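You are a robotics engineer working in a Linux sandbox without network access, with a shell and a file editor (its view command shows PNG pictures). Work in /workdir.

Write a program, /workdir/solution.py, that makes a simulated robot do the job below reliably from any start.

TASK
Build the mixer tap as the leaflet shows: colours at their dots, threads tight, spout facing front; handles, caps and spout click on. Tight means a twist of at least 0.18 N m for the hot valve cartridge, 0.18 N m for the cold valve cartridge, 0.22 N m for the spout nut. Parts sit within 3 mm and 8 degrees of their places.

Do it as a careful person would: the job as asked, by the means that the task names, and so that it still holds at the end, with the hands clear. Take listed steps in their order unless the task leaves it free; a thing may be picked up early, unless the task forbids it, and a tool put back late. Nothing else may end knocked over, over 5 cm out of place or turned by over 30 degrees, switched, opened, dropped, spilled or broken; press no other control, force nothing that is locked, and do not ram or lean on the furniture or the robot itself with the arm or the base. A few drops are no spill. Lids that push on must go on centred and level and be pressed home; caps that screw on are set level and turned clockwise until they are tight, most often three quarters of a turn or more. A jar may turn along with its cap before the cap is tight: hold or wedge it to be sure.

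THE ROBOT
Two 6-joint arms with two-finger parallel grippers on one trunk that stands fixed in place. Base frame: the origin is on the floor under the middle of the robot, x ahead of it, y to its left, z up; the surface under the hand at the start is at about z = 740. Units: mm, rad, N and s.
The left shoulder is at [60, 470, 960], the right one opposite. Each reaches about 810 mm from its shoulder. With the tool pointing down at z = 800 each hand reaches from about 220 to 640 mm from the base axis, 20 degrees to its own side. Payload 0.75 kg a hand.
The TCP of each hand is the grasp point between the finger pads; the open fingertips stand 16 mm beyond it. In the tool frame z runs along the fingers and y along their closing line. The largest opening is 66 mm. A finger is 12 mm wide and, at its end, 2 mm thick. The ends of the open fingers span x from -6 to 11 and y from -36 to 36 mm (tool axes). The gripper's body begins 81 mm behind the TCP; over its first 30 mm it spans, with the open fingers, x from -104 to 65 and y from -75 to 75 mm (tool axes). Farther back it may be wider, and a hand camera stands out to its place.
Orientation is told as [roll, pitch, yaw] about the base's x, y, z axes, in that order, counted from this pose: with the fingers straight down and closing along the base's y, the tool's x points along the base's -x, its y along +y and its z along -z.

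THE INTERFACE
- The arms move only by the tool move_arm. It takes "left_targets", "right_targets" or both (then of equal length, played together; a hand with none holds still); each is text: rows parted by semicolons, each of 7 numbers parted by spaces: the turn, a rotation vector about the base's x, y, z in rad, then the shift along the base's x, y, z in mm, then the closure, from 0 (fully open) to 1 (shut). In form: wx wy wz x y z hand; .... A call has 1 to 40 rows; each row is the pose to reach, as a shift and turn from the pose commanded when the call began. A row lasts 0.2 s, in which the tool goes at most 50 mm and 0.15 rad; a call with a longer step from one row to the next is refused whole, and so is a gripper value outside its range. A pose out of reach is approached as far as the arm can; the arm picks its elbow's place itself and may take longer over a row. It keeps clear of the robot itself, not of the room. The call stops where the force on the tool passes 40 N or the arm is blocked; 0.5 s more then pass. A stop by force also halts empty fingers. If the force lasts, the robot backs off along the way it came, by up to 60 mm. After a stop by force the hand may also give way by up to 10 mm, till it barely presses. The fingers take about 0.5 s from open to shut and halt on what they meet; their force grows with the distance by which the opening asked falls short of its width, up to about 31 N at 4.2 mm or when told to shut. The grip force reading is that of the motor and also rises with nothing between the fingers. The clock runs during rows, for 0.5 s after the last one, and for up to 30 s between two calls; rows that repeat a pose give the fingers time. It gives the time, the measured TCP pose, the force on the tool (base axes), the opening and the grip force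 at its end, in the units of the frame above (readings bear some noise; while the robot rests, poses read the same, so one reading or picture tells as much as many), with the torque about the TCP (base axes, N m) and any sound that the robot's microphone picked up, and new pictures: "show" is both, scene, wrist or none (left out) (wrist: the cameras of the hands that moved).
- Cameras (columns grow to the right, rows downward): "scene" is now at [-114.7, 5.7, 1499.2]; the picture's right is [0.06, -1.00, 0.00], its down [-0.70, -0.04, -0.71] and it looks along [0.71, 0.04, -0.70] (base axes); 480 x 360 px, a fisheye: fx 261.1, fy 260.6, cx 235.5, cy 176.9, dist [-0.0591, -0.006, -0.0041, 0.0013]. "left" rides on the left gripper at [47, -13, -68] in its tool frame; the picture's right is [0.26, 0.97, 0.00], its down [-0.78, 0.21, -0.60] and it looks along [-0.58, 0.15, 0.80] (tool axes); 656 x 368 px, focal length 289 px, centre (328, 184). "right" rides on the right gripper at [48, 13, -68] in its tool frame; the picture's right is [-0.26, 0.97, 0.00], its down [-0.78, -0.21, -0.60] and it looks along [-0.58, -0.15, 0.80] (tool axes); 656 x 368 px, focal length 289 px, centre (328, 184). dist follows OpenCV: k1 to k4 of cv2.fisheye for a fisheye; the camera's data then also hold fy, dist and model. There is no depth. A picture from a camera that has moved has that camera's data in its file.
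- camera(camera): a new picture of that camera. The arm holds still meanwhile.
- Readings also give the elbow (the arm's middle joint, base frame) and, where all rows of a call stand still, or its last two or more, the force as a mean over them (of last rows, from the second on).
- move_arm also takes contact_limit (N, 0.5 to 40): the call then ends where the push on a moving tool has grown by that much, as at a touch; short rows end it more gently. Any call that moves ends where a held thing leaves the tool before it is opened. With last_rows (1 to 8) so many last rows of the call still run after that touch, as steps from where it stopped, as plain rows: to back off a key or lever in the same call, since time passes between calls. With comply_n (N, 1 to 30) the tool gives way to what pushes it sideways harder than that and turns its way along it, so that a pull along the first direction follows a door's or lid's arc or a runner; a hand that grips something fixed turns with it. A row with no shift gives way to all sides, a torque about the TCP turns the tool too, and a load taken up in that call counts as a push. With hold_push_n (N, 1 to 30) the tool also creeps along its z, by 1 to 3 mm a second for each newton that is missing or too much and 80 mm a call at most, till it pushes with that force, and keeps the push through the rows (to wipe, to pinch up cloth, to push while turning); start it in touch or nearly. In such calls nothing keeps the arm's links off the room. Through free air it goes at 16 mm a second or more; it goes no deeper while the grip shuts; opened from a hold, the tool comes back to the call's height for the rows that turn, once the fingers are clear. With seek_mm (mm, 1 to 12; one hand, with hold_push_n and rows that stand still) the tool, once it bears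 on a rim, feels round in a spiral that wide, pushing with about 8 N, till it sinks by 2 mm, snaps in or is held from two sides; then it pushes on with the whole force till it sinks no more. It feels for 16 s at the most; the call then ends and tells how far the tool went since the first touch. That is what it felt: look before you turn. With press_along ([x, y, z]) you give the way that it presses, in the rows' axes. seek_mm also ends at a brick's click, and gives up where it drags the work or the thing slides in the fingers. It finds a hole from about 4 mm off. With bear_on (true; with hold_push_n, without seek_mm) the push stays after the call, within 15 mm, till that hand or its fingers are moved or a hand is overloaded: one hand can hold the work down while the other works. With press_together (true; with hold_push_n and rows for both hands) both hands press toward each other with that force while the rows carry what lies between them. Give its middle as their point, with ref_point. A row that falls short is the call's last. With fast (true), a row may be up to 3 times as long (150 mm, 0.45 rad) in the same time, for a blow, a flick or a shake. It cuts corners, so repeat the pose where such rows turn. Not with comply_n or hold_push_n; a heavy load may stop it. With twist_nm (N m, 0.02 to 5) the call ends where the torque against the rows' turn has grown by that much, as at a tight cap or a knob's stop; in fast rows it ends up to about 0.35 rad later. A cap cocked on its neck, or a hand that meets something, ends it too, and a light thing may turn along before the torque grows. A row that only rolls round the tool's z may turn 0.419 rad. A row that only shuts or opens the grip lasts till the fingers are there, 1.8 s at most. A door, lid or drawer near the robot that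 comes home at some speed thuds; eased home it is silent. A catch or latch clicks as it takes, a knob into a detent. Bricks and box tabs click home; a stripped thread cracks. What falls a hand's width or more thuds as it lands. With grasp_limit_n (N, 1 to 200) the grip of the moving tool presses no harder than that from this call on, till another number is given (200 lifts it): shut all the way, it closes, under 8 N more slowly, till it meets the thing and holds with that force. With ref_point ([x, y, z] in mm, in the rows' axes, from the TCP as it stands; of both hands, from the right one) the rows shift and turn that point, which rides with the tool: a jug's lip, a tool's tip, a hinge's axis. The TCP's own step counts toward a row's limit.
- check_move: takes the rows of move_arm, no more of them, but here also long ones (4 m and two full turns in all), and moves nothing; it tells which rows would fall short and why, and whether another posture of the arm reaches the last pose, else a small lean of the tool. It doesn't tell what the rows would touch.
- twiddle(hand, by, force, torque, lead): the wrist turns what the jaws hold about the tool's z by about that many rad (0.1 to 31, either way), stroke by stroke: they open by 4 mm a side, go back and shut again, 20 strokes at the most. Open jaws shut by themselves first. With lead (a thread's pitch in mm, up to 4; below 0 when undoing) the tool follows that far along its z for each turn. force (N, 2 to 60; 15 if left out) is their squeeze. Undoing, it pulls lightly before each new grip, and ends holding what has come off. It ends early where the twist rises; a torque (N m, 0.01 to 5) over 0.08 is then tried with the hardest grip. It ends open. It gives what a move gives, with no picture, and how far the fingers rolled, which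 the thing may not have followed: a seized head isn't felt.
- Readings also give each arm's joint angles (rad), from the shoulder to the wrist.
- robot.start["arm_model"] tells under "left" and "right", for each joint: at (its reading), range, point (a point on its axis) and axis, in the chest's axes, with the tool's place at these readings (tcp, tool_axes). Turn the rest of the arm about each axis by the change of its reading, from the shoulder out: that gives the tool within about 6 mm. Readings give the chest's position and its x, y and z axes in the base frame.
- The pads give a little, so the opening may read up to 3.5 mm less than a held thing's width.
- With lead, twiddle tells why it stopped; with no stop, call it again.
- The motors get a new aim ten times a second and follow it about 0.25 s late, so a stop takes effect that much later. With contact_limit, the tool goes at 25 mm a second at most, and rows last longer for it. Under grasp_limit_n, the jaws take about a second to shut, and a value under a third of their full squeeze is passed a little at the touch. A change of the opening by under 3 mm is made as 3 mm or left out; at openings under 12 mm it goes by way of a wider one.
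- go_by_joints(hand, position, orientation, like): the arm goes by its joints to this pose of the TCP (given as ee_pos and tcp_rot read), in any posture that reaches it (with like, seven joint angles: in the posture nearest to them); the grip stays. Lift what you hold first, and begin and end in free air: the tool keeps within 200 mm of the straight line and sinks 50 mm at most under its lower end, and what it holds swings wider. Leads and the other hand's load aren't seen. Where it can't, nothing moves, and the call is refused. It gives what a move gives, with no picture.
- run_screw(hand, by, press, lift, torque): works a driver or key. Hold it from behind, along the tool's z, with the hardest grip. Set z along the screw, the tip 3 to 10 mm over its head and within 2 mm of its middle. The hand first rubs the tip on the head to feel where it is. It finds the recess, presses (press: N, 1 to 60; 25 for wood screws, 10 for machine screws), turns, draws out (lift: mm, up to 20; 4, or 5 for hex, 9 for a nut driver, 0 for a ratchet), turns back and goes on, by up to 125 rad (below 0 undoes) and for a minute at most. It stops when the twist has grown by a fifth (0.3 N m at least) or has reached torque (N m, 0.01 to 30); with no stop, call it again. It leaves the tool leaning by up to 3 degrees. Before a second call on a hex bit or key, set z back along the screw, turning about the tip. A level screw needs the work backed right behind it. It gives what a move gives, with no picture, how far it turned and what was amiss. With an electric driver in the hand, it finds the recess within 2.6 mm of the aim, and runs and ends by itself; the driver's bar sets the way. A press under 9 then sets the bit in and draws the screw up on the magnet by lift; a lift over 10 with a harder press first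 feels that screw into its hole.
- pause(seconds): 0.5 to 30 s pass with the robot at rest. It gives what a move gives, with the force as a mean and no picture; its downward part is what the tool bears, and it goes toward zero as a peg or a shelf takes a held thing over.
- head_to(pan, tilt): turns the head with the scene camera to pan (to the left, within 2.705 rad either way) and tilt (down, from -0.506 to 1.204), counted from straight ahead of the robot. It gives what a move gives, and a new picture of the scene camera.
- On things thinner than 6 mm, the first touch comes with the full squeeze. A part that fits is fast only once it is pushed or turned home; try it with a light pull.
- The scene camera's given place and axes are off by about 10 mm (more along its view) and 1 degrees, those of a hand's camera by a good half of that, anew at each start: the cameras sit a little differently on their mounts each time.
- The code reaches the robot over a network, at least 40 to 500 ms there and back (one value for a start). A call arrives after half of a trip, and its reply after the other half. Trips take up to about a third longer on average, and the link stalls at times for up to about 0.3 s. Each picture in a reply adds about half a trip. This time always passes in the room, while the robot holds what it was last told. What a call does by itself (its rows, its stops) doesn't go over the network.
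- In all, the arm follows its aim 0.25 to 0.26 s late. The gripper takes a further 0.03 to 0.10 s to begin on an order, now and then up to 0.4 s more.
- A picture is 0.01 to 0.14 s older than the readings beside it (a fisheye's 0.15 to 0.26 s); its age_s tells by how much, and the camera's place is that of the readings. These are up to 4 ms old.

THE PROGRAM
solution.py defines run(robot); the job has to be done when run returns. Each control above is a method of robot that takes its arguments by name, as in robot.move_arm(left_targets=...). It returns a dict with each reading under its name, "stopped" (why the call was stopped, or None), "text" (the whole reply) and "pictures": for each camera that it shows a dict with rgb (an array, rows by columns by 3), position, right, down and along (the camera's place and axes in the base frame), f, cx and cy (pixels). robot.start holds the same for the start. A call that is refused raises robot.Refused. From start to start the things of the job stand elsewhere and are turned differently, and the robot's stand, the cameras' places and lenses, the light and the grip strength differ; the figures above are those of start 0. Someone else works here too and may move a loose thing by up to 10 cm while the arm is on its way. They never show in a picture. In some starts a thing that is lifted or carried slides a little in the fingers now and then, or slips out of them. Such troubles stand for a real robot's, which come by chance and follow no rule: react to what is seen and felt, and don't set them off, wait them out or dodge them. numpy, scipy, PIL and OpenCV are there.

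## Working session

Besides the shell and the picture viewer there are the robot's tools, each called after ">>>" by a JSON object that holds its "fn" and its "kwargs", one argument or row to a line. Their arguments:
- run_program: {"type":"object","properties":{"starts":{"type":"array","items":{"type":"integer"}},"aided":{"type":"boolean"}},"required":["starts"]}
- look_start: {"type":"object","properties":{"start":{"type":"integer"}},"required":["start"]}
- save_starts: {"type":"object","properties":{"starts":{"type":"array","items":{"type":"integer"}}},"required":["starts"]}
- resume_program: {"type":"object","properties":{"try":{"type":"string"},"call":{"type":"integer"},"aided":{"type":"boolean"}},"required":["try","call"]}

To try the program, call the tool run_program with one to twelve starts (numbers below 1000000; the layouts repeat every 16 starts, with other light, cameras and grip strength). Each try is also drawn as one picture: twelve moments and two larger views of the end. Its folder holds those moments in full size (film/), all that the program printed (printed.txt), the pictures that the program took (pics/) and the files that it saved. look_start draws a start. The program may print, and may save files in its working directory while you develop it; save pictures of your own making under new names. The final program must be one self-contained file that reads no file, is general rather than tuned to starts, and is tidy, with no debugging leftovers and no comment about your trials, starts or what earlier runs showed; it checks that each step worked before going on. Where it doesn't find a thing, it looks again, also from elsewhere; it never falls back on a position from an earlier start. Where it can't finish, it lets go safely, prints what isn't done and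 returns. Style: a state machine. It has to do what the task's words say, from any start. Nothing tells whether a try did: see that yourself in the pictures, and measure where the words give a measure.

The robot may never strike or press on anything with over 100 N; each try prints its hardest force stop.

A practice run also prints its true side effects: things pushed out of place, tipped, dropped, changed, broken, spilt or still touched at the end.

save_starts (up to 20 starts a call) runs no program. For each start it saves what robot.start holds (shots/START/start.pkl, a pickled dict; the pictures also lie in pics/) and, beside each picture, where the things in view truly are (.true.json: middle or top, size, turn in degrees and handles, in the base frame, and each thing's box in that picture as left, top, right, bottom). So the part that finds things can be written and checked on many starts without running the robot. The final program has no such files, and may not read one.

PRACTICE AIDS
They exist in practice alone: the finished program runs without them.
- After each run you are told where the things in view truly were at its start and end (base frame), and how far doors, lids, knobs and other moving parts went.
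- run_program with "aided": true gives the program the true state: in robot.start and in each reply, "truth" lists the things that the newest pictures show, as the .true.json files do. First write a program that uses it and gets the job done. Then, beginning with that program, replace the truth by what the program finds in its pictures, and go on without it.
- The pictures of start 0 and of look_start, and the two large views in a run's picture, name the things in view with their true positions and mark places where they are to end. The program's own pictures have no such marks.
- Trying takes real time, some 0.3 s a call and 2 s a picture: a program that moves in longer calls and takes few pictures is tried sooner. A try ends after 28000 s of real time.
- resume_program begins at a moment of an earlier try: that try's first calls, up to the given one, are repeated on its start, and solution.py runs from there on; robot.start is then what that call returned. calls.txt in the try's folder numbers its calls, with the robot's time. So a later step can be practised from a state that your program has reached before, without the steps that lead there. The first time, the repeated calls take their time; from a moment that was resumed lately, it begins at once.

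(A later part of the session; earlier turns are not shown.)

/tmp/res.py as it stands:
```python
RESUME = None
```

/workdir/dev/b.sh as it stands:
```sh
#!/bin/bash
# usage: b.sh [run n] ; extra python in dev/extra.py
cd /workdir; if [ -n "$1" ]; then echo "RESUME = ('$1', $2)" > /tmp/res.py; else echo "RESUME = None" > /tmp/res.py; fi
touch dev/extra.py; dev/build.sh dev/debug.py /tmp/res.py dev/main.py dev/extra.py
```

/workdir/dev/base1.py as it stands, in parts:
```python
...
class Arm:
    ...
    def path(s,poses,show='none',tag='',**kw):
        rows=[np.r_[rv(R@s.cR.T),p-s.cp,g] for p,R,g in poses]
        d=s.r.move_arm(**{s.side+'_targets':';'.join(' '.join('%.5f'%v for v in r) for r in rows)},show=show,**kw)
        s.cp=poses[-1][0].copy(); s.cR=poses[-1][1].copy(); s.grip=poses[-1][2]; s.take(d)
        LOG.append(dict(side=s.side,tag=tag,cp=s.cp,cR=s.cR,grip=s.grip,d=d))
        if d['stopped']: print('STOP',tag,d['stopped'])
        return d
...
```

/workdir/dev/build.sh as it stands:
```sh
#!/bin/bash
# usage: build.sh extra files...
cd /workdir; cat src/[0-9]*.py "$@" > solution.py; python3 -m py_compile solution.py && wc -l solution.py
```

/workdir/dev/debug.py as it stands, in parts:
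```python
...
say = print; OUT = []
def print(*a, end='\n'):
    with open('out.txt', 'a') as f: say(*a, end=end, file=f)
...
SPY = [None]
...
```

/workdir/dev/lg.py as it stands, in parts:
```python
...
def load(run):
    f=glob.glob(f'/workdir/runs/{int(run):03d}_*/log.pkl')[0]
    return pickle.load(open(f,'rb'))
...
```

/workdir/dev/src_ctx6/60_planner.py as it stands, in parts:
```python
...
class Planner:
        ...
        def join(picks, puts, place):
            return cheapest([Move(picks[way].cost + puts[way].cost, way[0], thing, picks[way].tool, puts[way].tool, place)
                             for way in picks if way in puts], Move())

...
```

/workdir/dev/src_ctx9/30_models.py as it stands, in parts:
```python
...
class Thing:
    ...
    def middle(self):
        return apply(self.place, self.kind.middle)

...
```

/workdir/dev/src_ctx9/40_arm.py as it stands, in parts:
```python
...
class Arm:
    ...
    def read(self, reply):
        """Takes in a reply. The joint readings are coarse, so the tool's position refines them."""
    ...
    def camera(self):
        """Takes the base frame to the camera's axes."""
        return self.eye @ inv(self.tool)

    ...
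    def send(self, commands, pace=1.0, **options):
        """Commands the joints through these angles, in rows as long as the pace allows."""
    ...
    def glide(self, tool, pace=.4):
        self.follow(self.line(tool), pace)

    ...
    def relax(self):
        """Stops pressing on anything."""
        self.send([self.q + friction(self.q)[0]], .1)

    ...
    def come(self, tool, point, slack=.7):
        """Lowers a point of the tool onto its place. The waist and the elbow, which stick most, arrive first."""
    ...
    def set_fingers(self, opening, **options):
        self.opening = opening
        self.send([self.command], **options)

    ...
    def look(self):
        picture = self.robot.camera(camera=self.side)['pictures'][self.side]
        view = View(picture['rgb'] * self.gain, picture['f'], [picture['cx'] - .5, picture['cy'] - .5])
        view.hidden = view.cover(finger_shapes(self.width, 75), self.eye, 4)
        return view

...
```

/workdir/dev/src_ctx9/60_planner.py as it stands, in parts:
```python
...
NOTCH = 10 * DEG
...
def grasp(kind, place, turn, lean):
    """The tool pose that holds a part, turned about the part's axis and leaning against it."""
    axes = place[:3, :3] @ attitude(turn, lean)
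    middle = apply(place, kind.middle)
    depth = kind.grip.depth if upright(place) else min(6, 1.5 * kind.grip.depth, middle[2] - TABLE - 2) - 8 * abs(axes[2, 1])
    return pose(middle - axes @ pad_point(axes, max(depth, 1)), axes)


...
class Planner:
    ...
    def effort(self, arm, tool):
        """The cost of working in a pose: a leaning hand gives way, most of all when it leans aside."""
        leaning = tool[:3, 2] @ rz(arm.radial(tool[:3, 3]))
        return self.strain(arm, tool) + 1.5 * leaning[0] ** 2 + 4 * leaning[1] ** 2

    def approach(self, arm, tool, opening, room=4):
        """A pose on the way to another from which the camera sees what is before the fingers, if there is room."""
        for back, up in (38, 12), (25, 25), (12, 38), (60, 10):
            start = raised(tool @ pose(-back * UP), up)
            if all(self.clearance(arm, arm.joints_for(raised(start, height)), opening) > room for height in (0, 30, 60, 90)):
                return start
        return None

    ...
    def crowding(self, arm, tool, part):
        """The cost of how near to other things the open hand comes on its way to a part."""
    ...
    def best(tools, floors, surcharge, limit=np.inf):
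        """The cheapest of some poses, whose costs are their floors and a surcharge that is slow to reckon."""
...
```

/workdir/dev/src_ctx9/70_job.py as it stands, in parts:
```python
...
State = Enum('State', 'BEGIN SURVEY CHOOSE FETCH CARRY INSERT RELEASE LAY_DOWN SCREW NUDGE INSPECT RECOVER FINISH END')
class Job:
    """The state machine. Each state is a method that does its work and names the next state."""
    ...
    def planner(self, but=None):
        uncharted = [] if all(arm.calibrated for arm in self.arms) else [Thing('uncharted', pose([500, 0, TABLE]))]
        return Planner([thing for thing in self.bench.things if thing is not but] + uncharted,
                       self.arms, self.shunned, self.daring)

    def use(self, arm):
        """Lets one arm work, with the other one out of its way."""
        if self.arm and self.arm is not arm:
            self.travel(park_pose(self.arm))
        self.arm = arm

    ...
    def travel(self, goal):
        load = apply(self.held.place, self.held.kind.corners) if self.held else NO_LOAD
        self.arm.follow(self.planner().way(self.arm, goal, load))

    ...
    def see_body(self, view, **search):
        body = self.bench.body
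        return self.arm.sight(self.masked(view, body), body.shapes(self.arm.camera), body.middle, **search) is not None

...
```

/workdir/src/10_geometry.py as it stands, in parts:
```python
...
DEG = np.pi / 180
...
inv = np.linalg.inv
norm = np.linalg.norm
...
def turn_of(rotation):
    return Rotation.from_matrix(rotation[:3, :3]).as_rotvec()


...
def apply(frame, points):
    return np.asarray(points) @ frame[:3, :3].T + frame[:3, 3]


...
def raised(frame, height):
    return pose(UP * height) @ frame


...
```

View /workdir/runs/054_start64/film.png

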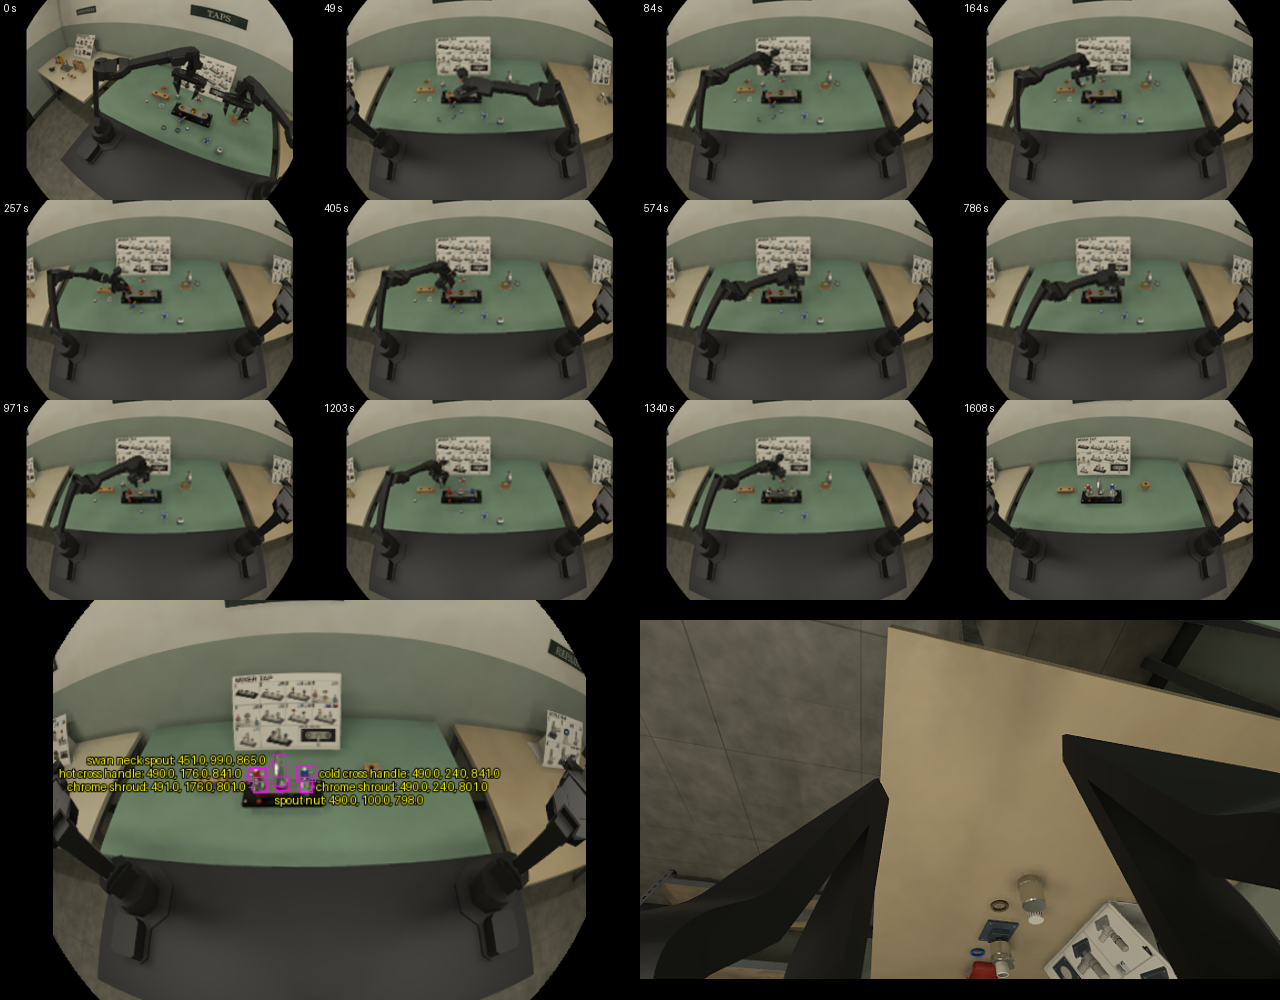

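```bash
cd /workdir; cat > dev/ends.py <<'E'
import sys, glob, cv2, numpy as np, re, os
run=sys.argv[1]; rows=[]
for d in sorted(glob.glob(f'/workdir/runs/{run}_start*'), key=lambda d:int(d.split('start')[-1])):
    fs=[f for f in sorted(glob.glob(d+'/pics/*.png'), key=lambda f:int(os.path.basename(f).split('_')[0])) if 'scene' not in f][-2:]
    ims=[]
    for f in fs:
        im=cv2.imread(f)[::-1,::-1][130:368,178:478].astype(np.float32)
        im=(255*(im/np.percentile(im,99.5)).clip(0,1)**.8).astype(np.uint8)
        im=np.ascontiguousarray(im); cv2.putText(im,d.split('start')[-1]+' '+os.path.basename(f)[:-4],(3,14),0,.5,(0,255,255),1); ims.append(im)
    rows.append(np.hstack(ims))
while len(rows)%3: rows.append(np.zeros_like(rows[0]))
cv2.imwrite('/workdir/pics/m.png',np.vstack([np.hstack(rows[i:i+3]) for i in range(0,len(rows),3)]))
E
python3 dev/ends.py 054
```

```text
(no output)
```

View /workdir/pics/m.png

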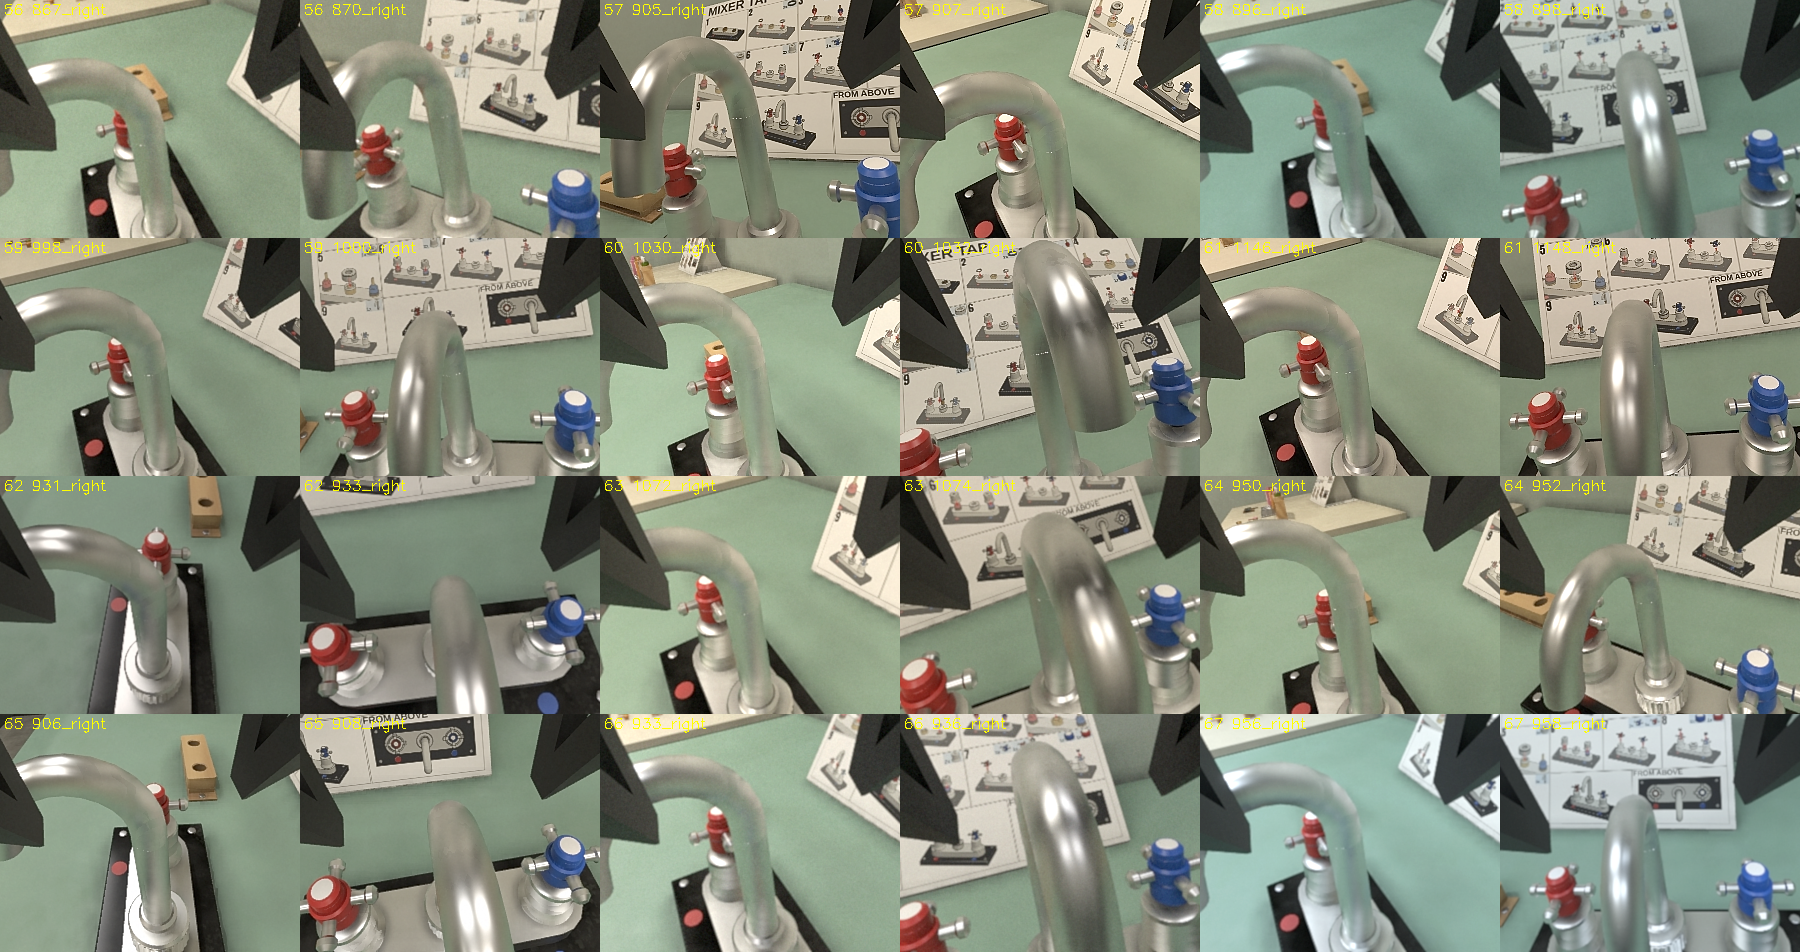

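```bash
cd /workdir; sed -n 1,60p dev/core.py | cut -c1-220; grep -a -A12 "SCREW" runs/053_start42/out.txt | cut -c1-170 | head -60
```

```text
import glob,pickle,sys,os,json
exec(''.join(open(f).read() for f in sorted(glob.glob('/workdir/src/[0-9]*.py'))))
exec(open('/workdir/dev/debug.py').read()); locate=_locate;Bench.discover=_discover; print=say
from scipy.spatial import cKDTree
def sheet(ims,cols=3,s=1.,out='/workdir/pics/m.png'):
    ims=[cv2.resize(np.ascontiguousarray(i),None,fx=s,fy=s,interpolation=cv2.INTER_AREA if s<1 else cv2.INTER_CUBIC) for i in ims]
    h=max(i.shape[0] for i in ims);w=max(i.shape[1] for i in ims);W=np.zeros((h*((len(ims)+cols-1)//cols),w*cols,3),np.uint8)
    for k,i in enumerate(ims): W[k//cols*h:k//cols*h+i.shape[0],k%cols*w:k%cols*w+i.shape[1]]=i if i.ndim==3 else i[...,None]
    cv2.imwrite(out,W[...,::-1])
def crop(view,shapes,cam,centre,half,scale=3,label=''):
    im=overlay(view,shapes,cam,'',scale); p=view.project(apply(cam,centre)); x,y=((np.array([view.width,view.height])-p)*scale).astype(int); H=half*scale
    im=np.pad(im,((H,H),(H,H),(0,0))); x=np.clip(x,0,im.shape[1]-2*H); y=np.clip(y,0,im.shape[0]-2*H); im=np.ascontiguousarray(im[y:y+2*H,x:x+2*H]); cv2.putText(im,label,(3,14),0,.5,(255,255,0),1); return im
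def bundle(par,free,views,cams,scene,reaches,cam_sd=(.15,.7),sd={},pivot=None):
    """views: list of View; cams: list of frames; scene(par,i)->shapes"""
    par=dict(par);p0=dict(par);n=len(free);tw=np.zeros((len(views),6));piv=np.array(pivot,float)
    for reach in reaches:
        N=n+6*len(views);Hs=np.zeros((N,N));g=np.zeros(N);stats=[]
        for i,v in enumerate(views):
            cam=cams[i]@displacement(tw[i],piv);S=scene(par,i);e=outline(v,S,cam,v.hidden)
            if e is None: continue
            off,sh=find_edges(v,e,reach);P=np.vstack([s.points for s in S]);idx=cKDTree(P).query(e.points)[1]
            seen=apply(cam,e.points);pull=(np.c_[e.normals,-(e.normals*seen[:,:2]).sum(1)/seen[:,2]]*v.focal/seen[:,2:])@cam[:3,:3]
            J=np.zeros((len(off),N))
            for k,f in enumerate(free): J[:,k]=((np.vstack([s.points for s in scene({**par,f:par[f]+.01},i)])-P)[idx]*pull).sum(1)/.01
            J[:,n+6*i:n+6*i+6]=np.c_[np.cross(e.points-piv,pull),pull]
            w=e.weights*np.clip((sh-2)/5,0,1)/(1+(off/(.4*reach))**2)**2/.64;Hs+=J.T*w@J;g+=J.T@(w*off);stats.append(np.average((abs(off)<1.2)&(sh>3),weights=e.weights))
        pr=np.r_[[1/sd.get(f,3)**2 for f in free],np.tile(np.r_[[1/(cam_sd[0]*DEG)**2]*3,[1/cam_sd[1]**2]*3],len(views))]
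        x=np.r_[[(par[f]-p0[f])*(f in sd) for f in free],tw.ravel()];st=np.linalg.solve(Hs+np.diag(pr),g-pr*x)
        for k,f in enumerate(free): par[f]+=st[k]
        tw+=st[n:].reshape(-1,6)
    C=np.sqrt(np.diag(inv(Hs+np.diag(pr))));print(' '.join(f'{f}={par[f]:.2f}({C[k]:.2f})' for k,f in enumerate(free)));print('share',np.array(stats));
    return par,[c@displacement(t,piv) for c,t in zip(cams,tw)]
def mkview(rgb,eye=None,width=66):
    v=View(rgb,FOCAL[0],[327.5,183.5])
    if eye is not None: v.hidden=v.cover(finger_shapes(width,60),eye,4)
    return v
FOCAL=[289.]
def states(run): return sorted(int(f[-8:-4]) for f in glob.glob(f'/workdir/runs/{run}/state*.pkl'))
_L={}
def log(run):
    if run not in _L: _L[run]={e['n']:e for e in pickle.load(open(f'/workdir/runs/{run}/log.pkl','rb'))}
    return _L[run]
def view_at(run,n,arm):
    L=log(run); m=max(k for k in L if k<n and 'left_width' in L[k]['d']); arm.read(L[m]['d'])
    class R:
        def camera(s,camera):
            p=dict(L[n]['d']['pictures'][camera]); p['rgb']=cv2.imdecode(p['rgb'],1); return dict(pictures={camera:p})
    arm.robot=R(); return arm.look()
def hl(T):
    z = T[:3, 2]; h = bearing(np.cross(T[:3, 1], UP)); return f'h{h / DEG:.0f} l{np.arcsin(z @ [np.cos(h), np.sin(h), 0]) / DEG:.0f}'
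def samples(name,*files):
    S=[s for f in files for s in pickle.load(open(f'/workdir/dev/{f}.pkl','rb')) if name in s['name']]
    for s in S:
        v=s['view']=View(s['rgb'],s['focal'],s['centre']); v.hidden=np.unpackbits(s['hidden']).reshape(v.height,v.width)>0
    return S
def bundle2(par,S,cams,scene,reaches,sd={},pivot=(0,0,10),fixed=()):
    par=dict(par);p0=dict(par);free=[f for f in par if f not in fixed];n=len(free);tw=np.zeros((len(S),6));piv=np.array(pivot,float)
    SD=dict(see_part=[.2,.2,8,2,2,.4],see_held=[1.5,1.5,8,1,1,1],inspect=[.3,.3,8,.5,.5,.4],measure=[.3,.3,8,.5,.5,.4])
    for reach in reaches:
        N=n+6*len(S);Hs=np.zeros((N,N));g=np.zeros(N);stats=[]
[158] t=317 SCREW red cartridge
  [160] fit see_body 1.00 233 r[ 0.  -0.1 -0. ] t[-0.   0.2  0.1]

  [163] stroke z-0.6 6 4 5 0 3 5 2 2 9 
  [178] stroke z0.7 7 2 7 5 1 5 4 12 9 
  [194] stroke z0.1 0 2 7 7 5 5 2 0 3 
  [209] stroke z-0.3 6 5 1 5 3 3 4 0 2 
  [224] stroke z-2.8 2 5 3 2 4 0 6 2 0 
  [239] stroke z-0.0 9 4 3 5 7 10 2 2 10 
  [255] stroke z-1.3 33 31 36 [261] t=515 INSPECT red cartridge
  [263] fit see_body 1.00 345 r[ 0.1 -0.   0.1] t[-0.   0.3 -0.3]
  [263] fit measure 0.93 54 r[-0.1  0.3  0. ] t[-0.5 -0.4  0.3]
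  [265] fit see_body 0.99 395 r[ 0.2 -0.  -0. ] t[0.1 0.4 0. ]
--
[291] t=566 SCREW blue cartridge
  [293] fit see_body 0.92 348 r[-0. -0. -0.] t[ 0.2  0.  -0.6]

  [296] stroke z-1.2 2 6 19 13 9 3 
  [308] stroke z0.1 11 6 3 5 5 3 
  [320] stroke z-0.8 2 7 8 2 5 8 
  [333] stroke z-2.0 3 7 8 1 9 5 
  [345] stroke z-1.7 6 3 2 7 0 8 
  [357] stroke z0.4 6 5 7 6 10 2 
  [369] stroke z-0.8 1 6 5 14 13 3 
  [382] stroke z-0.6 4 6 1 2 4 4 
  [395] stroke z-2.8 4 9 5 9 3 15 
  [408] stroke z-2.2 32 29 26 [414] t=793 INSPECT blue cartridge
--
[480] t=912 SCREW nut
  [484] fit see_body 1.00 246 r[ 0.  -0.2  0. ] t[ 0.3 -0.1  0.2]

  [488] stroke z-2.6 3 4 2 2 4 4 2 7 4 
  [503] stroke z-1.6 9 2 2 0 0 2 4 4 6 
  [519] stroke z-2.3 0 0 0 7 2 1 6 7 4 
  [535] stroke z-1.0 5 4 2 0 5 2 4 4 2 
  [550] stroke z-0.9 5 2 2 3 2 6 9 4 8 
  [565] stroke z-1.6 7 1 2 7 2 9 4 10 27 
  [580] stroke z0.9 21 32(xy3.4) 49(xy9.8) [586] t=1127 INSPECT nut
  [588] fit see_body 0.99 331 r[0.  0.1 0.1] t[-0.4 -0.1 -0.4]
  [588] fit measure 0.93 69 r[-0.1 -0.8 -0. ] t[ 0.  -0.   0.2]
  [590] fit see_body 1.00 278 r[ 0.1 -0.  -0. ] t[-0.   0.5 -0.1]
```

```bash
cd /workdir; cat > dev/tight.py <<'E'
import sys,glob,re,pickle,numpy as np
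run=sys.argv[1]
for d in sorted(glob.glob(f'/workdir/runs/{run}_start*')):
    txt=open(d+'/out.txt',errors='ignore').read()
    L={e['n']:e for e in pickle.load(open(d+'/log.pkl','rb'))}
    out=[]
    for m in re.finditer(r'\[(\d+)\] t=\d+ SCREW ([a-z ]+)\n(.*?)\[(\d+)\] t=\d+ (INSPECT|RECOVER)',txt,re.S):
        a,b=int(m[1]),int(m[4]); vals=re.sub(r'\[\d+\] stroke z\S+','',' '.join(l for l in m[3].split('\n') if 'stroke' in l))
        vals=re.sub(r'\(z[^)]*\)','',vals).split()
        side='left' if any('left_targets' in L[n]['kw'] for n in range(b-5,b)) else 'right'
        tq=[round(L[n]['d'][side+'_torque'][2]*100) for n in range(b-8,b-1) if side+'_torque' in L[n]['d']]
        out.append(f"{m[2][:4]}{'!' if m[5]!='INSPECT' else ''} {' '.join(vals[-4:])} | Tz max {max(tq)}")
    print(d[-2:],' ; '.join(out))
E
python3 dev/tight.py 053
```

```text
42 red  10 33 31 36 | Tz max 54 ; blue 15 32 29 26 | Tz max 49 ; nut 27 21 32(xy3.4) 49(xy9.8) | Tz max 61
45 red  12 11 24 28 | Tz max 41 ; blue 20(xy1.6) 21(xy2.0) 26 30 | Tz max 31 ; nut 22 49 27(xy1.9) 40 | Tz max 37
46 red  29 24 24 34 | Tz max 40 ; blue 17 37 39 36 | Tz max 54 ; nut 23 27 23(xy6.4) 34(xy5.2) | Tz max 50
47 red  25 21(xy1.6) 27 35(xy2.2) | Tz max 53 ; blue 14 38 35 35 | Tz max 51 ; nut 42 16 31 38 | Tz max 44
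48 red  13 26 34 29 | Tz max 47 ; blue 21 21 21 26 | Tz max 46 ; nut 16(xy1.6) 37 11 31 | Tz max 48
49 red  33 24 33 33 | Tz max 45 ; blue 12 30 28 26 | Tz max 38 ; nut 18 20 37(xy2.8) 6(xy8.2) | Tz max 47
50 red  13 33 33 33 | Tz max 48 ; blue 14 32 34 32 | Tz max 51 ; nut 22(xy1.8) 29 43(xy2.3) 43(xy7.3) | Tz max 78
51 red  24 29 27 33 | Tz max 45 ; blue 22 30 34 35 | Tz max 37 ; nut 31 6 9 34 | Tz max 48
52 red  20 35 33 35 | Tz max 56 ; blue 19(xy1.5) 15 22 30 | Tz max 39 ; nut 8 25 11 39(xy5.3) | Tz max 59
53 red  14 27 30 34 | Tz max 41 ; blue 9 25 33 26 | Tz max 34 ; nut 0 20 28(xy2.1) 17(xy8.7) | Tz max 45
54 red  15 35 27 29 | Tz max 37 ; blue 16 31 31 33 | Tz max 35 ; nut 20 34 16 31 | Tz max 26
55 red  13 30 29 30 | Tz max 41 ; blue 19 33 27(xy1.5) 29 | Tz max 46 ; nut 22 11 25(xy7.1) 35(xy3.4) | Tz max 52
```

```bash
cd /workdir; for s in 53 54 48 45; do echo $s; grep -a -o "\[[0-9]*\] t=[0-9]* INSPECT \(nut\|.* cartridge\)" runs/053_start$s/out.txt | tr '\n' ';'; echo; done
python3 - <<'E'
import pickle
L=pickle.load(open('/workdir/runs/053_start53/log.pkl','rb'))
for e in L[::-1]:
    t=[t for t in e['d'].get('truth') or [] if 'nut' in t['name']]
    if t: print(t); break
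E
cat > dev/x_tight.py <<'E'
CAP[0] = 3300
def probe(self):
    part = self.placed; best = None
    for arm in self.arms:
        for lean in np.arange(0, 5) * 5 * DEG:
            for turn in np.arange(36) * NOTCH:
                for sg in (1, -1):
                    tool = grasp(part.kind, part.place, turn, sg * lean); P = self.planner(part); c = P.effort(arm, tool) + 12 * lean
                    if best is None or c < best[0]:
                        c += P.crowding(arm, tool, part)
                        if best is None or c < best[0]: best = c, arm, tool, sg * lean, turn
    c, arm, tool, lean, turn = best; say('probe', part.name, arm.side, 'lean', round(lean / DEG))
    self.use(arm); arm.opening = part.kind.opening; self.travel(self.approach(tool)); self.see_body(arm.look())
    point = apply(inv(tool), part.middle); arm.come(raised(tool, 1), point, .7); arm.set_fingers(0, grasp_limit_n=200); arm.relax()
    key = part.name.split()[-1]
    def yaw():
        arm.look(); ts = [t for t in SPY[0].truth if key in t['name'] and norm(np.array(t['centre'][:2]) - part.middle[:2]) < 25]
        return ts[0]['yaw'] if ts else None
    out = [f'yaw {yaw()}']; q0 = arm.q.copy(); t0 = arm.tool
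    for k in range(16):
        cmd = arm.command.copy(); cmd[5] -= arm.sign * .007; arm.send([cmd], .1)
        out.append(f"[{arm.twist:.2f} Tz{arm.reply[arm.side + '_torque'][2]:.2f} hand{turn_of(arm.tool @ inv(t0))[2] / DEG:.1f} yaw{yaw()}]")
    say(' '.join(out)); arm.relax(); arm.set_fingers(part.kind.opening); arm.glide(self.approach(arm.tool))
    return State.END
Job.inspect = probe
E
```

```text
53
[174] t=373 INSPECT red cartridge;[280] t=585 INSPECT red cartridge;[328] t=675 INSPECT blue cartridge;[480] t=966 INSPECT blue cartridge;[534] t=1046 INSPECT nut;[663] t=1304 INSPECT nut;
54
[204] t=470 INSPECT red cartridge;[339] t=721 INSPECT red cartridge;[366] t=764 INSPECT blue cartridge;[492] t=1014 INSPECT blue cartridge;[544] t=1102 INSPECT nut;[750] t=1484 INSPECT nut;
48
[172] t=363 INSPECT red cartridge;[278] t=571 INSPECT red cartridge;[304] t=610 INSPECT blue cartridge;[456] t=884 INSPECT blue cartridge;[535] t=1037 INSPECT nut;[648] t=1263 INSPECT nut;
45
[159] t=380 INSPECT red cartridge;[317] t=700 INSPECT red cartridge;[344] t=748 INSPECT blue cartridge;[501] t=1075 INSPECT blue cartridge;[562] t=1204 INSPECT nut;[829] t=1712 INSPECT nut;
[{'name': 'spout nut', 'centre': [490.0, 100.0, 798.0], 'size': [44.0, 44.0, 21.0], 'yaw': -82.0, 'tilt': 0, 'foot_top_z': [788.0, 809.0]}]
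```

```bash
cd /workdir; cp dev/x_tight.py dev/extra.py; dev/b.sh 053_start53 663
```

```text
1994 solution.py
```

>>> {"fn": "resume_program", "kwargs": {
  "try": "053_start53",
  "call": 663,
  "aided": true
}}

```text
start 53: the program crashed; ended at 1313 s after 6 calls; force stops 0; side effects: none; picture: runs/055_start53/film.png
truly, at the start (base frame, mm): valve seal middle [296.0, 253.0, 743.0], turned -82.0 degrees; chrome shroud middle [367.0, 87.0, 759.0], turned -93.0 degrees; valve seal middle [289.0, 192.0, 743.0], turned -33.0 degrees; chrome shroud middle [462.0, -120.0, 759.0], turned -122.0 degrees; nylon gland ring middle [566.0, 31.0, 743.0], turned -162.0 degrees; spout nut middle [297.0, 71.0, 750.0], turned -52.0 degrees; swan neck spout middle [539.0, -210.0, 835.0], turned -90.0 degrees; hot valve cartridge middle [323.0, 330.0, 753.0], turned -32.0 degrees; cold valve cartridge middle [646.0, 146.0, 753.0], turned 145.0 degrees; hot cross handle middle [638.0, 375.0, 755.0], turned 45.0 degrees; cold cross handle middle [326.0, -154.0, 755.0], turned -151.0 degrees; cold index cap middle [624.0, 75.0, 746.0], turned 43.0 degrees
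truly, at the end (base frame, mm): valve seal middle [490.0, 24.0, 790.0], turned 85.0 degrees; chrome shroud middle [367.0, 87.0, 759.0], turned -93.0 degrees; valve seal middle [490.0, 176.0, 790.0], turned -86.0 degrees; chrome shroud middle [462.0, -120.0, 759.0], turned -122.0 degrees; spout nut middle [490.0, 100.0, 798.0], turned -82.0 degrees; swan neck spout middle [539.0, -210.0, 835.0], turned -90.0 degrees; hot valve cartridge middle [490.0, 176.0, 809.0], turned 87.0 degrees; cold valve cartridge middle [490.0, 24.0, 809.0], turned -174.0 degrees; cold cross handle middle [326.0, -154.0, 755.0], turned -151.0 degrees; leaflet middle [827.0, -10.0, 873.0], turned -89.0 degrees
probe nut left lean 0
left ['nut', 'shroud', 'shroud', 'red handle', 'blue handle', 'red cap', 'blue cap', 'spout'] clock 1313
real 6 cpu 2 calls 669
Traceback (most recent call last):
  File "solution.py", line 1913, in run
    try: main(r)
         ~~~~^^^
  File "solution.py", line 1968, in main
    try: job.run(state)
         ~~~~~~~^^^^^^^
  File "solution.py", line 1409, in run
    state = getattr(self, state.name.lower())()
  File "solution.py", line 1983, in probe
    point = apply(inv(tool), part.middle); arm.come(raised(tool, 1), point, .7); arm.set_fingers(0, grasp_limit_n=200); arm.relax()
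                                           ~~~~~~~~^^^^^^^^^^^^^^^^^^^^^^^^^^^^
  File "solution.py", line 1948, in g
    r = f(self, *a, **k); job = JOB[0]; txt = ''
  File "solution.py", line 834, in come
    self.settle(tool, point, slack)
    ~~~~~~~~~~~^^^^^^^^^^^^^^^^^^^^
  File "solution.py", line 1952, in g
    if job.held and job.move.fits: P = inv(job.seat(0)) @ self.tool @ job.held.place; txt = (txt if name in ('bear', 'press') else '') + f' foot {P[:3, 3].round(1)} tilt {np.arccos(P[2, 2]) / DEG:.1f}'
       ^^^^^^^^
AttributeError: 'NoneType' object has no attribute 'held'
```

```bash
cd /workdir; sed -i 's/    part = self.placed; best = None/    part = self.placed; best = None; JOB[0] = self/' dev/x_tight.py; cp dev/x_tight.py dev/extra.py; dev/b.sh 053_start53 663
```

```text
1994 solution.py
```

>>> {"fn": "resume_program", "kwargs": {
  "try": "053_start53",
  "call": 663,
  "aided": true
}}

```text
start 53: the program ran to its end; ended at 1339 s after 43 calls; force stops 0; side effects: none; picture: runs/056_start53/film.png
truly, at the start (base frame, mm): valve seal middle [296.0, 253.0, 743.0], turned -82.0 degrees; chrome shroud middle [367.0, 87.0, 759.0], turned -93.0 degrees; valve seal middle [289.0, 192.0, 743.0], turned -33.0 degrees; chrome shroud middle [462.0, -120.0, 759.0], turned -122.0 degrees; nylon gland ring middle [566.0, 31.0, 743.0], turned -162.0 degrees; spout nut middle [297.0, 71.0, 750.0], turned -52.0 degrees; swan neck spout middle [539.0, -210.0, 835.0], turned -90.0 degrees; hot valve cartridge middle [323.0, 330.0, 753.0], turned -32.0 degrees; cold valve cartridge middle [646.0, 146.0, 753.0], turned 145.0 degrees; hot cross handle middle [638.0, 375.0, 755.0], turned 45.0 degrees; cold cross handle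 middle [326.0, -154.0, 755.0], turned -151.0 degrees; cold index cap middle [624.0, 75.0, 746.0], turned 43.0 degrees
truly, at the end (base frame, mm): valve seal middle [490.0, 24.0, 790.0], turned 85.0 degrees; chrome shroud middle [367.0, 87.0, 759.0], turned -93.0 degrees; valve seal middle [490.0, 176.0, 790.0], turned -86.0 degrees; chrome shroud middle [462.0, -120.0, 759.0], turned -122.0 degrees; nylon gland ring middle [490.0, 100.0, 801.0], turned 126.0 degrees; spout nut middle [490.0, 100.0, 798.0], turned -83.0 degrees; swan neck spout middle [539.0, -210.0, 835.0], turned -90.0 degrees; hot valve cartridge middle [490.0, 176.0, 809.0], turned 87.0 degrees; cold valve cartridge middle [490.0, 24.0, 809.0], turned -174.0 degrees; hot cross handle middle [638.0, 375.0, 755.0], turned 45.0 degrees; cold cross handle middle [326.0, -154.0, 755.0], turned -151.0 degrees; leaflet middle [827.0, -10.0, 873.0], turned -89.0 degrees
probe nut left lean 0
yaw None [0.07 Tz0.10 hand0.0 yawNone] [0.14 Tz0.13 hand-0.0 yawNone] [0.21 Tz0.27 hand0.0 yawNone] [0.26 Tz0.36 hand-0.1 yawNone] [0.30 Tz0.32 hand-0.3 yawNone] [0.30 Tz0.40 hand-0.6 yawNone] [0.30 Tz0.40 hand-1.0 yawNone] [0.25 Tz0.31 hand-1.7 yawNone] [0.30 Tz0.30 hand-1.8 yawNone] [0.33 Tz0.36 hand-2.1 yawNone] [0.30 Tz0.41 hand-2.6 yawNone] [0.30 Tz0.38 hand-3.0 yawNone] [0.32 Tz0.34 hand-3.4 yawNone] [0.28 Tz0.37 hand-4.0 yawNone] [0.23 Tz0.36 hand-4.6 yawNone] [0.27 Tz0.32 hand-4.8 yawNone]
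left ['nut', 'shroud', 'shroud', 'red handle', 'blue handle', 'red cap', 'blue cap', 'spout'] clock 1339
real 38 cpu 2 calls 706
```

```bash
cd /workdir; python3 - <<'E'
s=open('/workdir/dev/x_tight.py').read()
i=s.index("    def yaw():"); j=s.index("    return State.END")
s=s[:i]+'''    def yaw():
        self.robot.camera(camera='scene'); ts = [t for t in SPY[0].truth if key in t['name'] and abs(t['centre'][1] - part.middle[1]) < 40]
        if not ts: arm.look(); ts = [t for t in SPY[0].truth if key in t['name'] and abs(t['centre'][1] - part.middle[1]) < 40]
        return f"{ts[0]['yaw']:.0f}" if ts else None
    t0 = arm.tool; say('yaw', yaw())
    for way, count in WAYS:
        out = []
        for k in range(count):
            cmd = arm.command.copy(); cmd[5] -= arm.sign * way; arm.send([cmd], 1)
            out.append(f"{arm.twist * 100:.0f}/h{turn_of(arm.tool @ inv(t0))[2] / DEG:.0f}/y{yaw()}")
        say(way, ' '.join(out))
    arm.relax(); arm.set_fingers(part.kind.opening); arm.glide(self.approach(arm.tool))
'''+s[j:]+'WAYS = [(-.01, 8), (-.05, 14), (.05, 22)]\n'
open('/workdir/dev/x_tight.py','w').write(s)
E
cp dev/x_tight.py dev/extra.py; dev/b.sh 053_start53 663
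```

```text
1999 solution.py
```

>>> {"fn": "resume_program", "kwargs": {
  "try": "053_start53",
  "call": 663,
  "aided": true
}}

```text
start 53: the program ran to its end; ended at 1374 s after 99 calls; force stops 0; side effects: none; picture: runs/057_start53/film.png
truly, at the start (base frame, mm): valve seal middle [296.0, 253.0, 743.0], turned -82.0 degrees; chrome shroud middle [367.0, 87.0, 759.0], turned -93.0 degrees; valve seal middle [289.0, 192.0, 743.0], turned -33.0 degrees; chrome shroud middle [462.0, -120.0, 759.0], turned -122.0 degrees; nylon gland ring middle [566.0, 31.0, 743.0], turned -162.0 degrees; spout nut middle [297.0, 71.0, 750.0], turned -52.0 degrees; swan neck spout middle [539.0, -210.0, 835.0], turned -90.0 degrees; hot valve cartridge middle [323.0, 330.0, 753.0], turned -32.0 degrees; cold valve cartridge middle [646.0, 146.0, 753.0], turned 145.0 degrees; hot cross handle middle [638.0, 375.0, 755.0], turned 45.0 degrees; cold cross handle middle [326.0, -154.0, 755.0], turned -151.0 degrees; cold index cap middle [624.0, 75.0, 746.0], turned 43.0 degrees
truly, at the end (base frame, mm): valve seal middle [490.0, 24.0, 790.0], turned 85.0 degrees; chrome shroud middle [367.0, 87.0, 759.0], turned -93.0 degrees; valve seal middle [490.0, 176.0, 790.0], turned -86.0 degrees; chrome shroud middle [462.0, -120.0, 759.0], turned -122.0 degrees; spout nut middle [490.0, 100.0, 798.0], turned -84.0 degrees; swan neck spout middle [539.0, -210.0, 835.0], turned -90.0 degrees; hot valve cartridge middle [490.0, 176.0, 809.0], turned 87.0 degrees; cold valve cartridge middle [490.0, 24.0, 809.0], turned -174.0 degrees; hot cross handle middle [638.0, 375.0, 755.0], turned 45.0 degrees; cold cross handle middle [326.0, -154.0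, 755.0], turned -151.0 degrees; leaflet middle [827.0, -10.0, 873.0], turned -89.0 degrees
probe nut left lean 0
yaw -82
-0.01 8/h-0/y-82 18/h-0/y-82 27/h0/y-82 26/h1/y-82 24/h1/y-82 24/h2/y-82 14/h3/y-82 19/h3/y-81
-0.05 19/h6/y-81 6/h10/y-81 23/h12/y-81 34/h14/y-81 23/h17/y-77 19/h20/y-74 11/h24/y-71 7/h27/y-68 8/h30/y-65 6/h33/y-62 9/h35/y-59 10/h38/y-57 4/h41/y-53 9/h44/y-51
0.05 6/h42/y-53 4/h39/y-56 9/h36/y-58 11/h34/y-61 7/h31/y-64 7/h28/y-67 8/h25/y-70 16/h22/y-72 21/h20/y-75 29/h18/y-77 37/h15/y-79 45/h13/y-81 53/h10/y-82 54/h8/y-83 54/h5/y-83 49/h2/y-84 42/h-1/y-84 24/h-5/y-84 30/h-8/y-84 37/h-10/y-84 38/h-13/y-84 49/h-15/y-84
left ['nut', 'shroud', 'shroud', 'red handle', 'blue handle', 'red cap', 'blue cap', 'spout'] clock 1374
real 88 cpu 2 calls 762
```

```bash
cd /workdir; sed -i 's/^WAYS = .*/WAYS = [(-.05, 14), (.04, 24)]/' dev/x_tight.py; cp dev/x_tight.py dev/extra.py; dev/b.sh 053_start48 456
```

```text
1999 solution.py
```

>>> {"fn": "resume_program", "kwargs": {
  "try": "053_start48",
  "call": 456,
  "aided": true
}}

```text
start 48: the program ran to its end; ended at 1790 s after 1223 calls; force stops 0; side effects: none; picture: runs/058_start48/film.png
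truly, at the start (base frame, mm): valve seal middle [314.0, 230.0, 743.0], turned -159.0 degrees; chrome shroud middle [598.0, 248.0, 759.0], turned -87.0 degrees; valve seal middle [334.0, 144.0, 743.0], turned 151.0 degrees; chrome shroud middle [292.0, -142.0, 759.0], turned -52.0 degrees; nylon gland ring middle [474.0, 325.0, 743.0], turned 135.0 degrees; spout nut middle [617.0, -308.0, 750.0], turned -172.0 degrees; swan neck spout middle [539.0, -210.0, 835.0], turned -90.0 degrees; hot valve cartridge middle [645.0, 377.0, 753.0], turned 123.0 degrees; cold valve cartridge middle [414.0, 150.0, 757.0], turned 141.0 degrees; hot cross handle middle [644.0, 101.0, 755.0], turned -165.0 degrees; cold cross handle middle [334.0, -47.0, 755.0], turned 126.0 degrees; hot index cap middle [459.0, 435.0, 746.0], turned 106.0 degrees; cold index cap middle [370.0, 93.0, 746.0], turned -59.0 degrees
truly, at the end (base frame, mm): valve seal middle [489.0, 24.0, 790.0], turned 8.0 degrees; chrome shroud middle [598.0, 248.0, 759.0], turned -87.0 degrees; chrome shroud middle [292.0, -142.0, 759.0], turned -52.0 degrees; spout nut middle [617.0, -308.0, 750.0], turned -172.0 degrees; swan neck spout middle [539.0, -210.0, 835.0], turned -90.0 degrees; hot valve cartridge middle [490.0, 176.0, 809.0], turned 145.0 degrees; cold valve cartridge middle [490.0, 24.0, 809.0], turned 153.0 degrees; hot cross handle middle [644.0, 101.0, 755.0], turned -165.0 degrees; cold cross handle middle [334.0, -47.0, 755.0], turned 126.0 degrees; cold index cap middle [370.0, 93.0, 746.0], turned -59.0 degrees
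 14/h33/y-177 18/h35/y-174 7/h39/y-170
probe blue cartridge left lean -10
yaw 154
-0.05 21/h2/y154 32/h4/y154 26/h7/y157 22/h10/y160 18/h13/y162 14/h16/y165 19/h18/y168 18/h21/y171 12/h25/y174 10/h27/y177 11/h30/y-180 12/h33/y-177 10/h36/y-174 9/h39/y-171
probe blue cartridge left lean -10
yaw 154
-0.05 28/h1/y154 33/h4/y155 25/h7/y156 24/h10/y159 24/h12/y162 19/h15/y165 12/h19/y168 18/h21/y171 14/h24/y174 14/h27/y177 15/h30/y180 14/h33/y-177 13/h36/y-174 9/h39/y-171
probe blue cartridge left lean -10
yaw 153
-0.05 26/h1/y153 28/h4/y154 30/h7/y156 22/h10/y159 13/h13/y162 21/h16/y164 13/h19/y167 11/h22/y170 12/h24/y173 10/h27/y176 7/h30/y180 8/h33/y-178 6/h36/y-175 7/h39/y-172
probe blue cartridge left lean -10
yaw 154
-0.05 24/h1/y154 28/h4/y155 26/h7/y157 18/h10/y160 14/h13/y163 15/h16/y165 13/h19/y168 9/h22/y171 14/h24/y174 11/h27/y177 11/h30/y-180 7/h33/y-177 9/h36/y-174 9/h39/y-171
probe blue cartridge left lean -10
yaw 154
-0.05 26/h1/y154 30/h4/y155 26/h7/y157 22/h10/y160 20/h13/y162 17/h16/y165 17/h18/y168 13/h22/y171 15/h24/y174 10/h27/y177 14/h30/y-180 12/h33/y-177 9/h36/y-174 5/h39/y-171
0.04 8/h37/y-172 8/h35/y-174 8/h33/y-176 8/h31/y-179 13/h29/y179 6/h26/y177 8/h24/y175 16/h22/y173 9/h20/y170 12/h18/y168 18/h16/y166 19/h13/y164 17/h11/y162 21/h9/y160 20/h7/y158 29/h5/y157 31/h3/y156 35/h1/y155 42/h-1/y154 43/h-3/y154 57/h-5/y153 98/h-5/y153 138/h-5/y153 179/h-5/y153
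probe blue cartridge left lean -10
yaw 154
-0.05 26/h1/y154 27/h4/y155 28/h7/y157 22/h10/y159 15/h13/y162 19/h15/y165 13/h19/y168 15/h21/y171 10/h24/y174 10/h27/y177 7/h30/y-180 14/h33/y-177 10/h36/y-174 7/h39/y-171
probe blue cartridge left lean -10
yaw 154
-0.05 24/h1/y154 32/h4/y154 30/h7/y156 22/h10/y159 15/h13/y162 13/h16/y165 14/h19/y168 17/h21/y171 9/h25/y174 14/h27/y177 6/h30/y-180 7/h33/y-177 10/h36/y-174 9/h39/y-171
probe blue cartridge left lean -10
yaw 154
-0.05 25/h1/y154 30/h4/y155 29/h7/y158 20/h10/y161 19/h13/y163 19/h15/y166 16/h18/y169 17/h21/y172 13/h24/y175 16/h27/y178 12/h30/y-179 12/h33/y-176 16/h35/y-173 10/h39/y-170
0.04 2/h37/y-172 3/h35/y-174 5/h33/y-176 0/h30/y-178 6/h28/y180 5/h26/y177 4/h24/y175 9/h22/y173 6/h19/y170 13/h17/y169 13/h15/y166 7/h13/y164 16/h11/y162 17/h9/y160 21/h7/y159 22/h5/y157 33/h3/y156 35/h1/y155 35/h-2/y154 37/h-4/y153 66/h-4/y153 107/h-4/y153 147/h-5/y153 188/h-5/y153
left ['blue cartridge', 'gland ring', 'nut', 'shroud', 'shroud', 'red handle', 'blue handle', 'red cap', 'blue cap', 'spout'] clock 1790
real 1435 cpu 19 calls 1679
```

```bash
cd /workdir; echo "CAP[0] = 3300" > dev/extra.py; dev/b.sh
```

```text
1970 solution.py
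```

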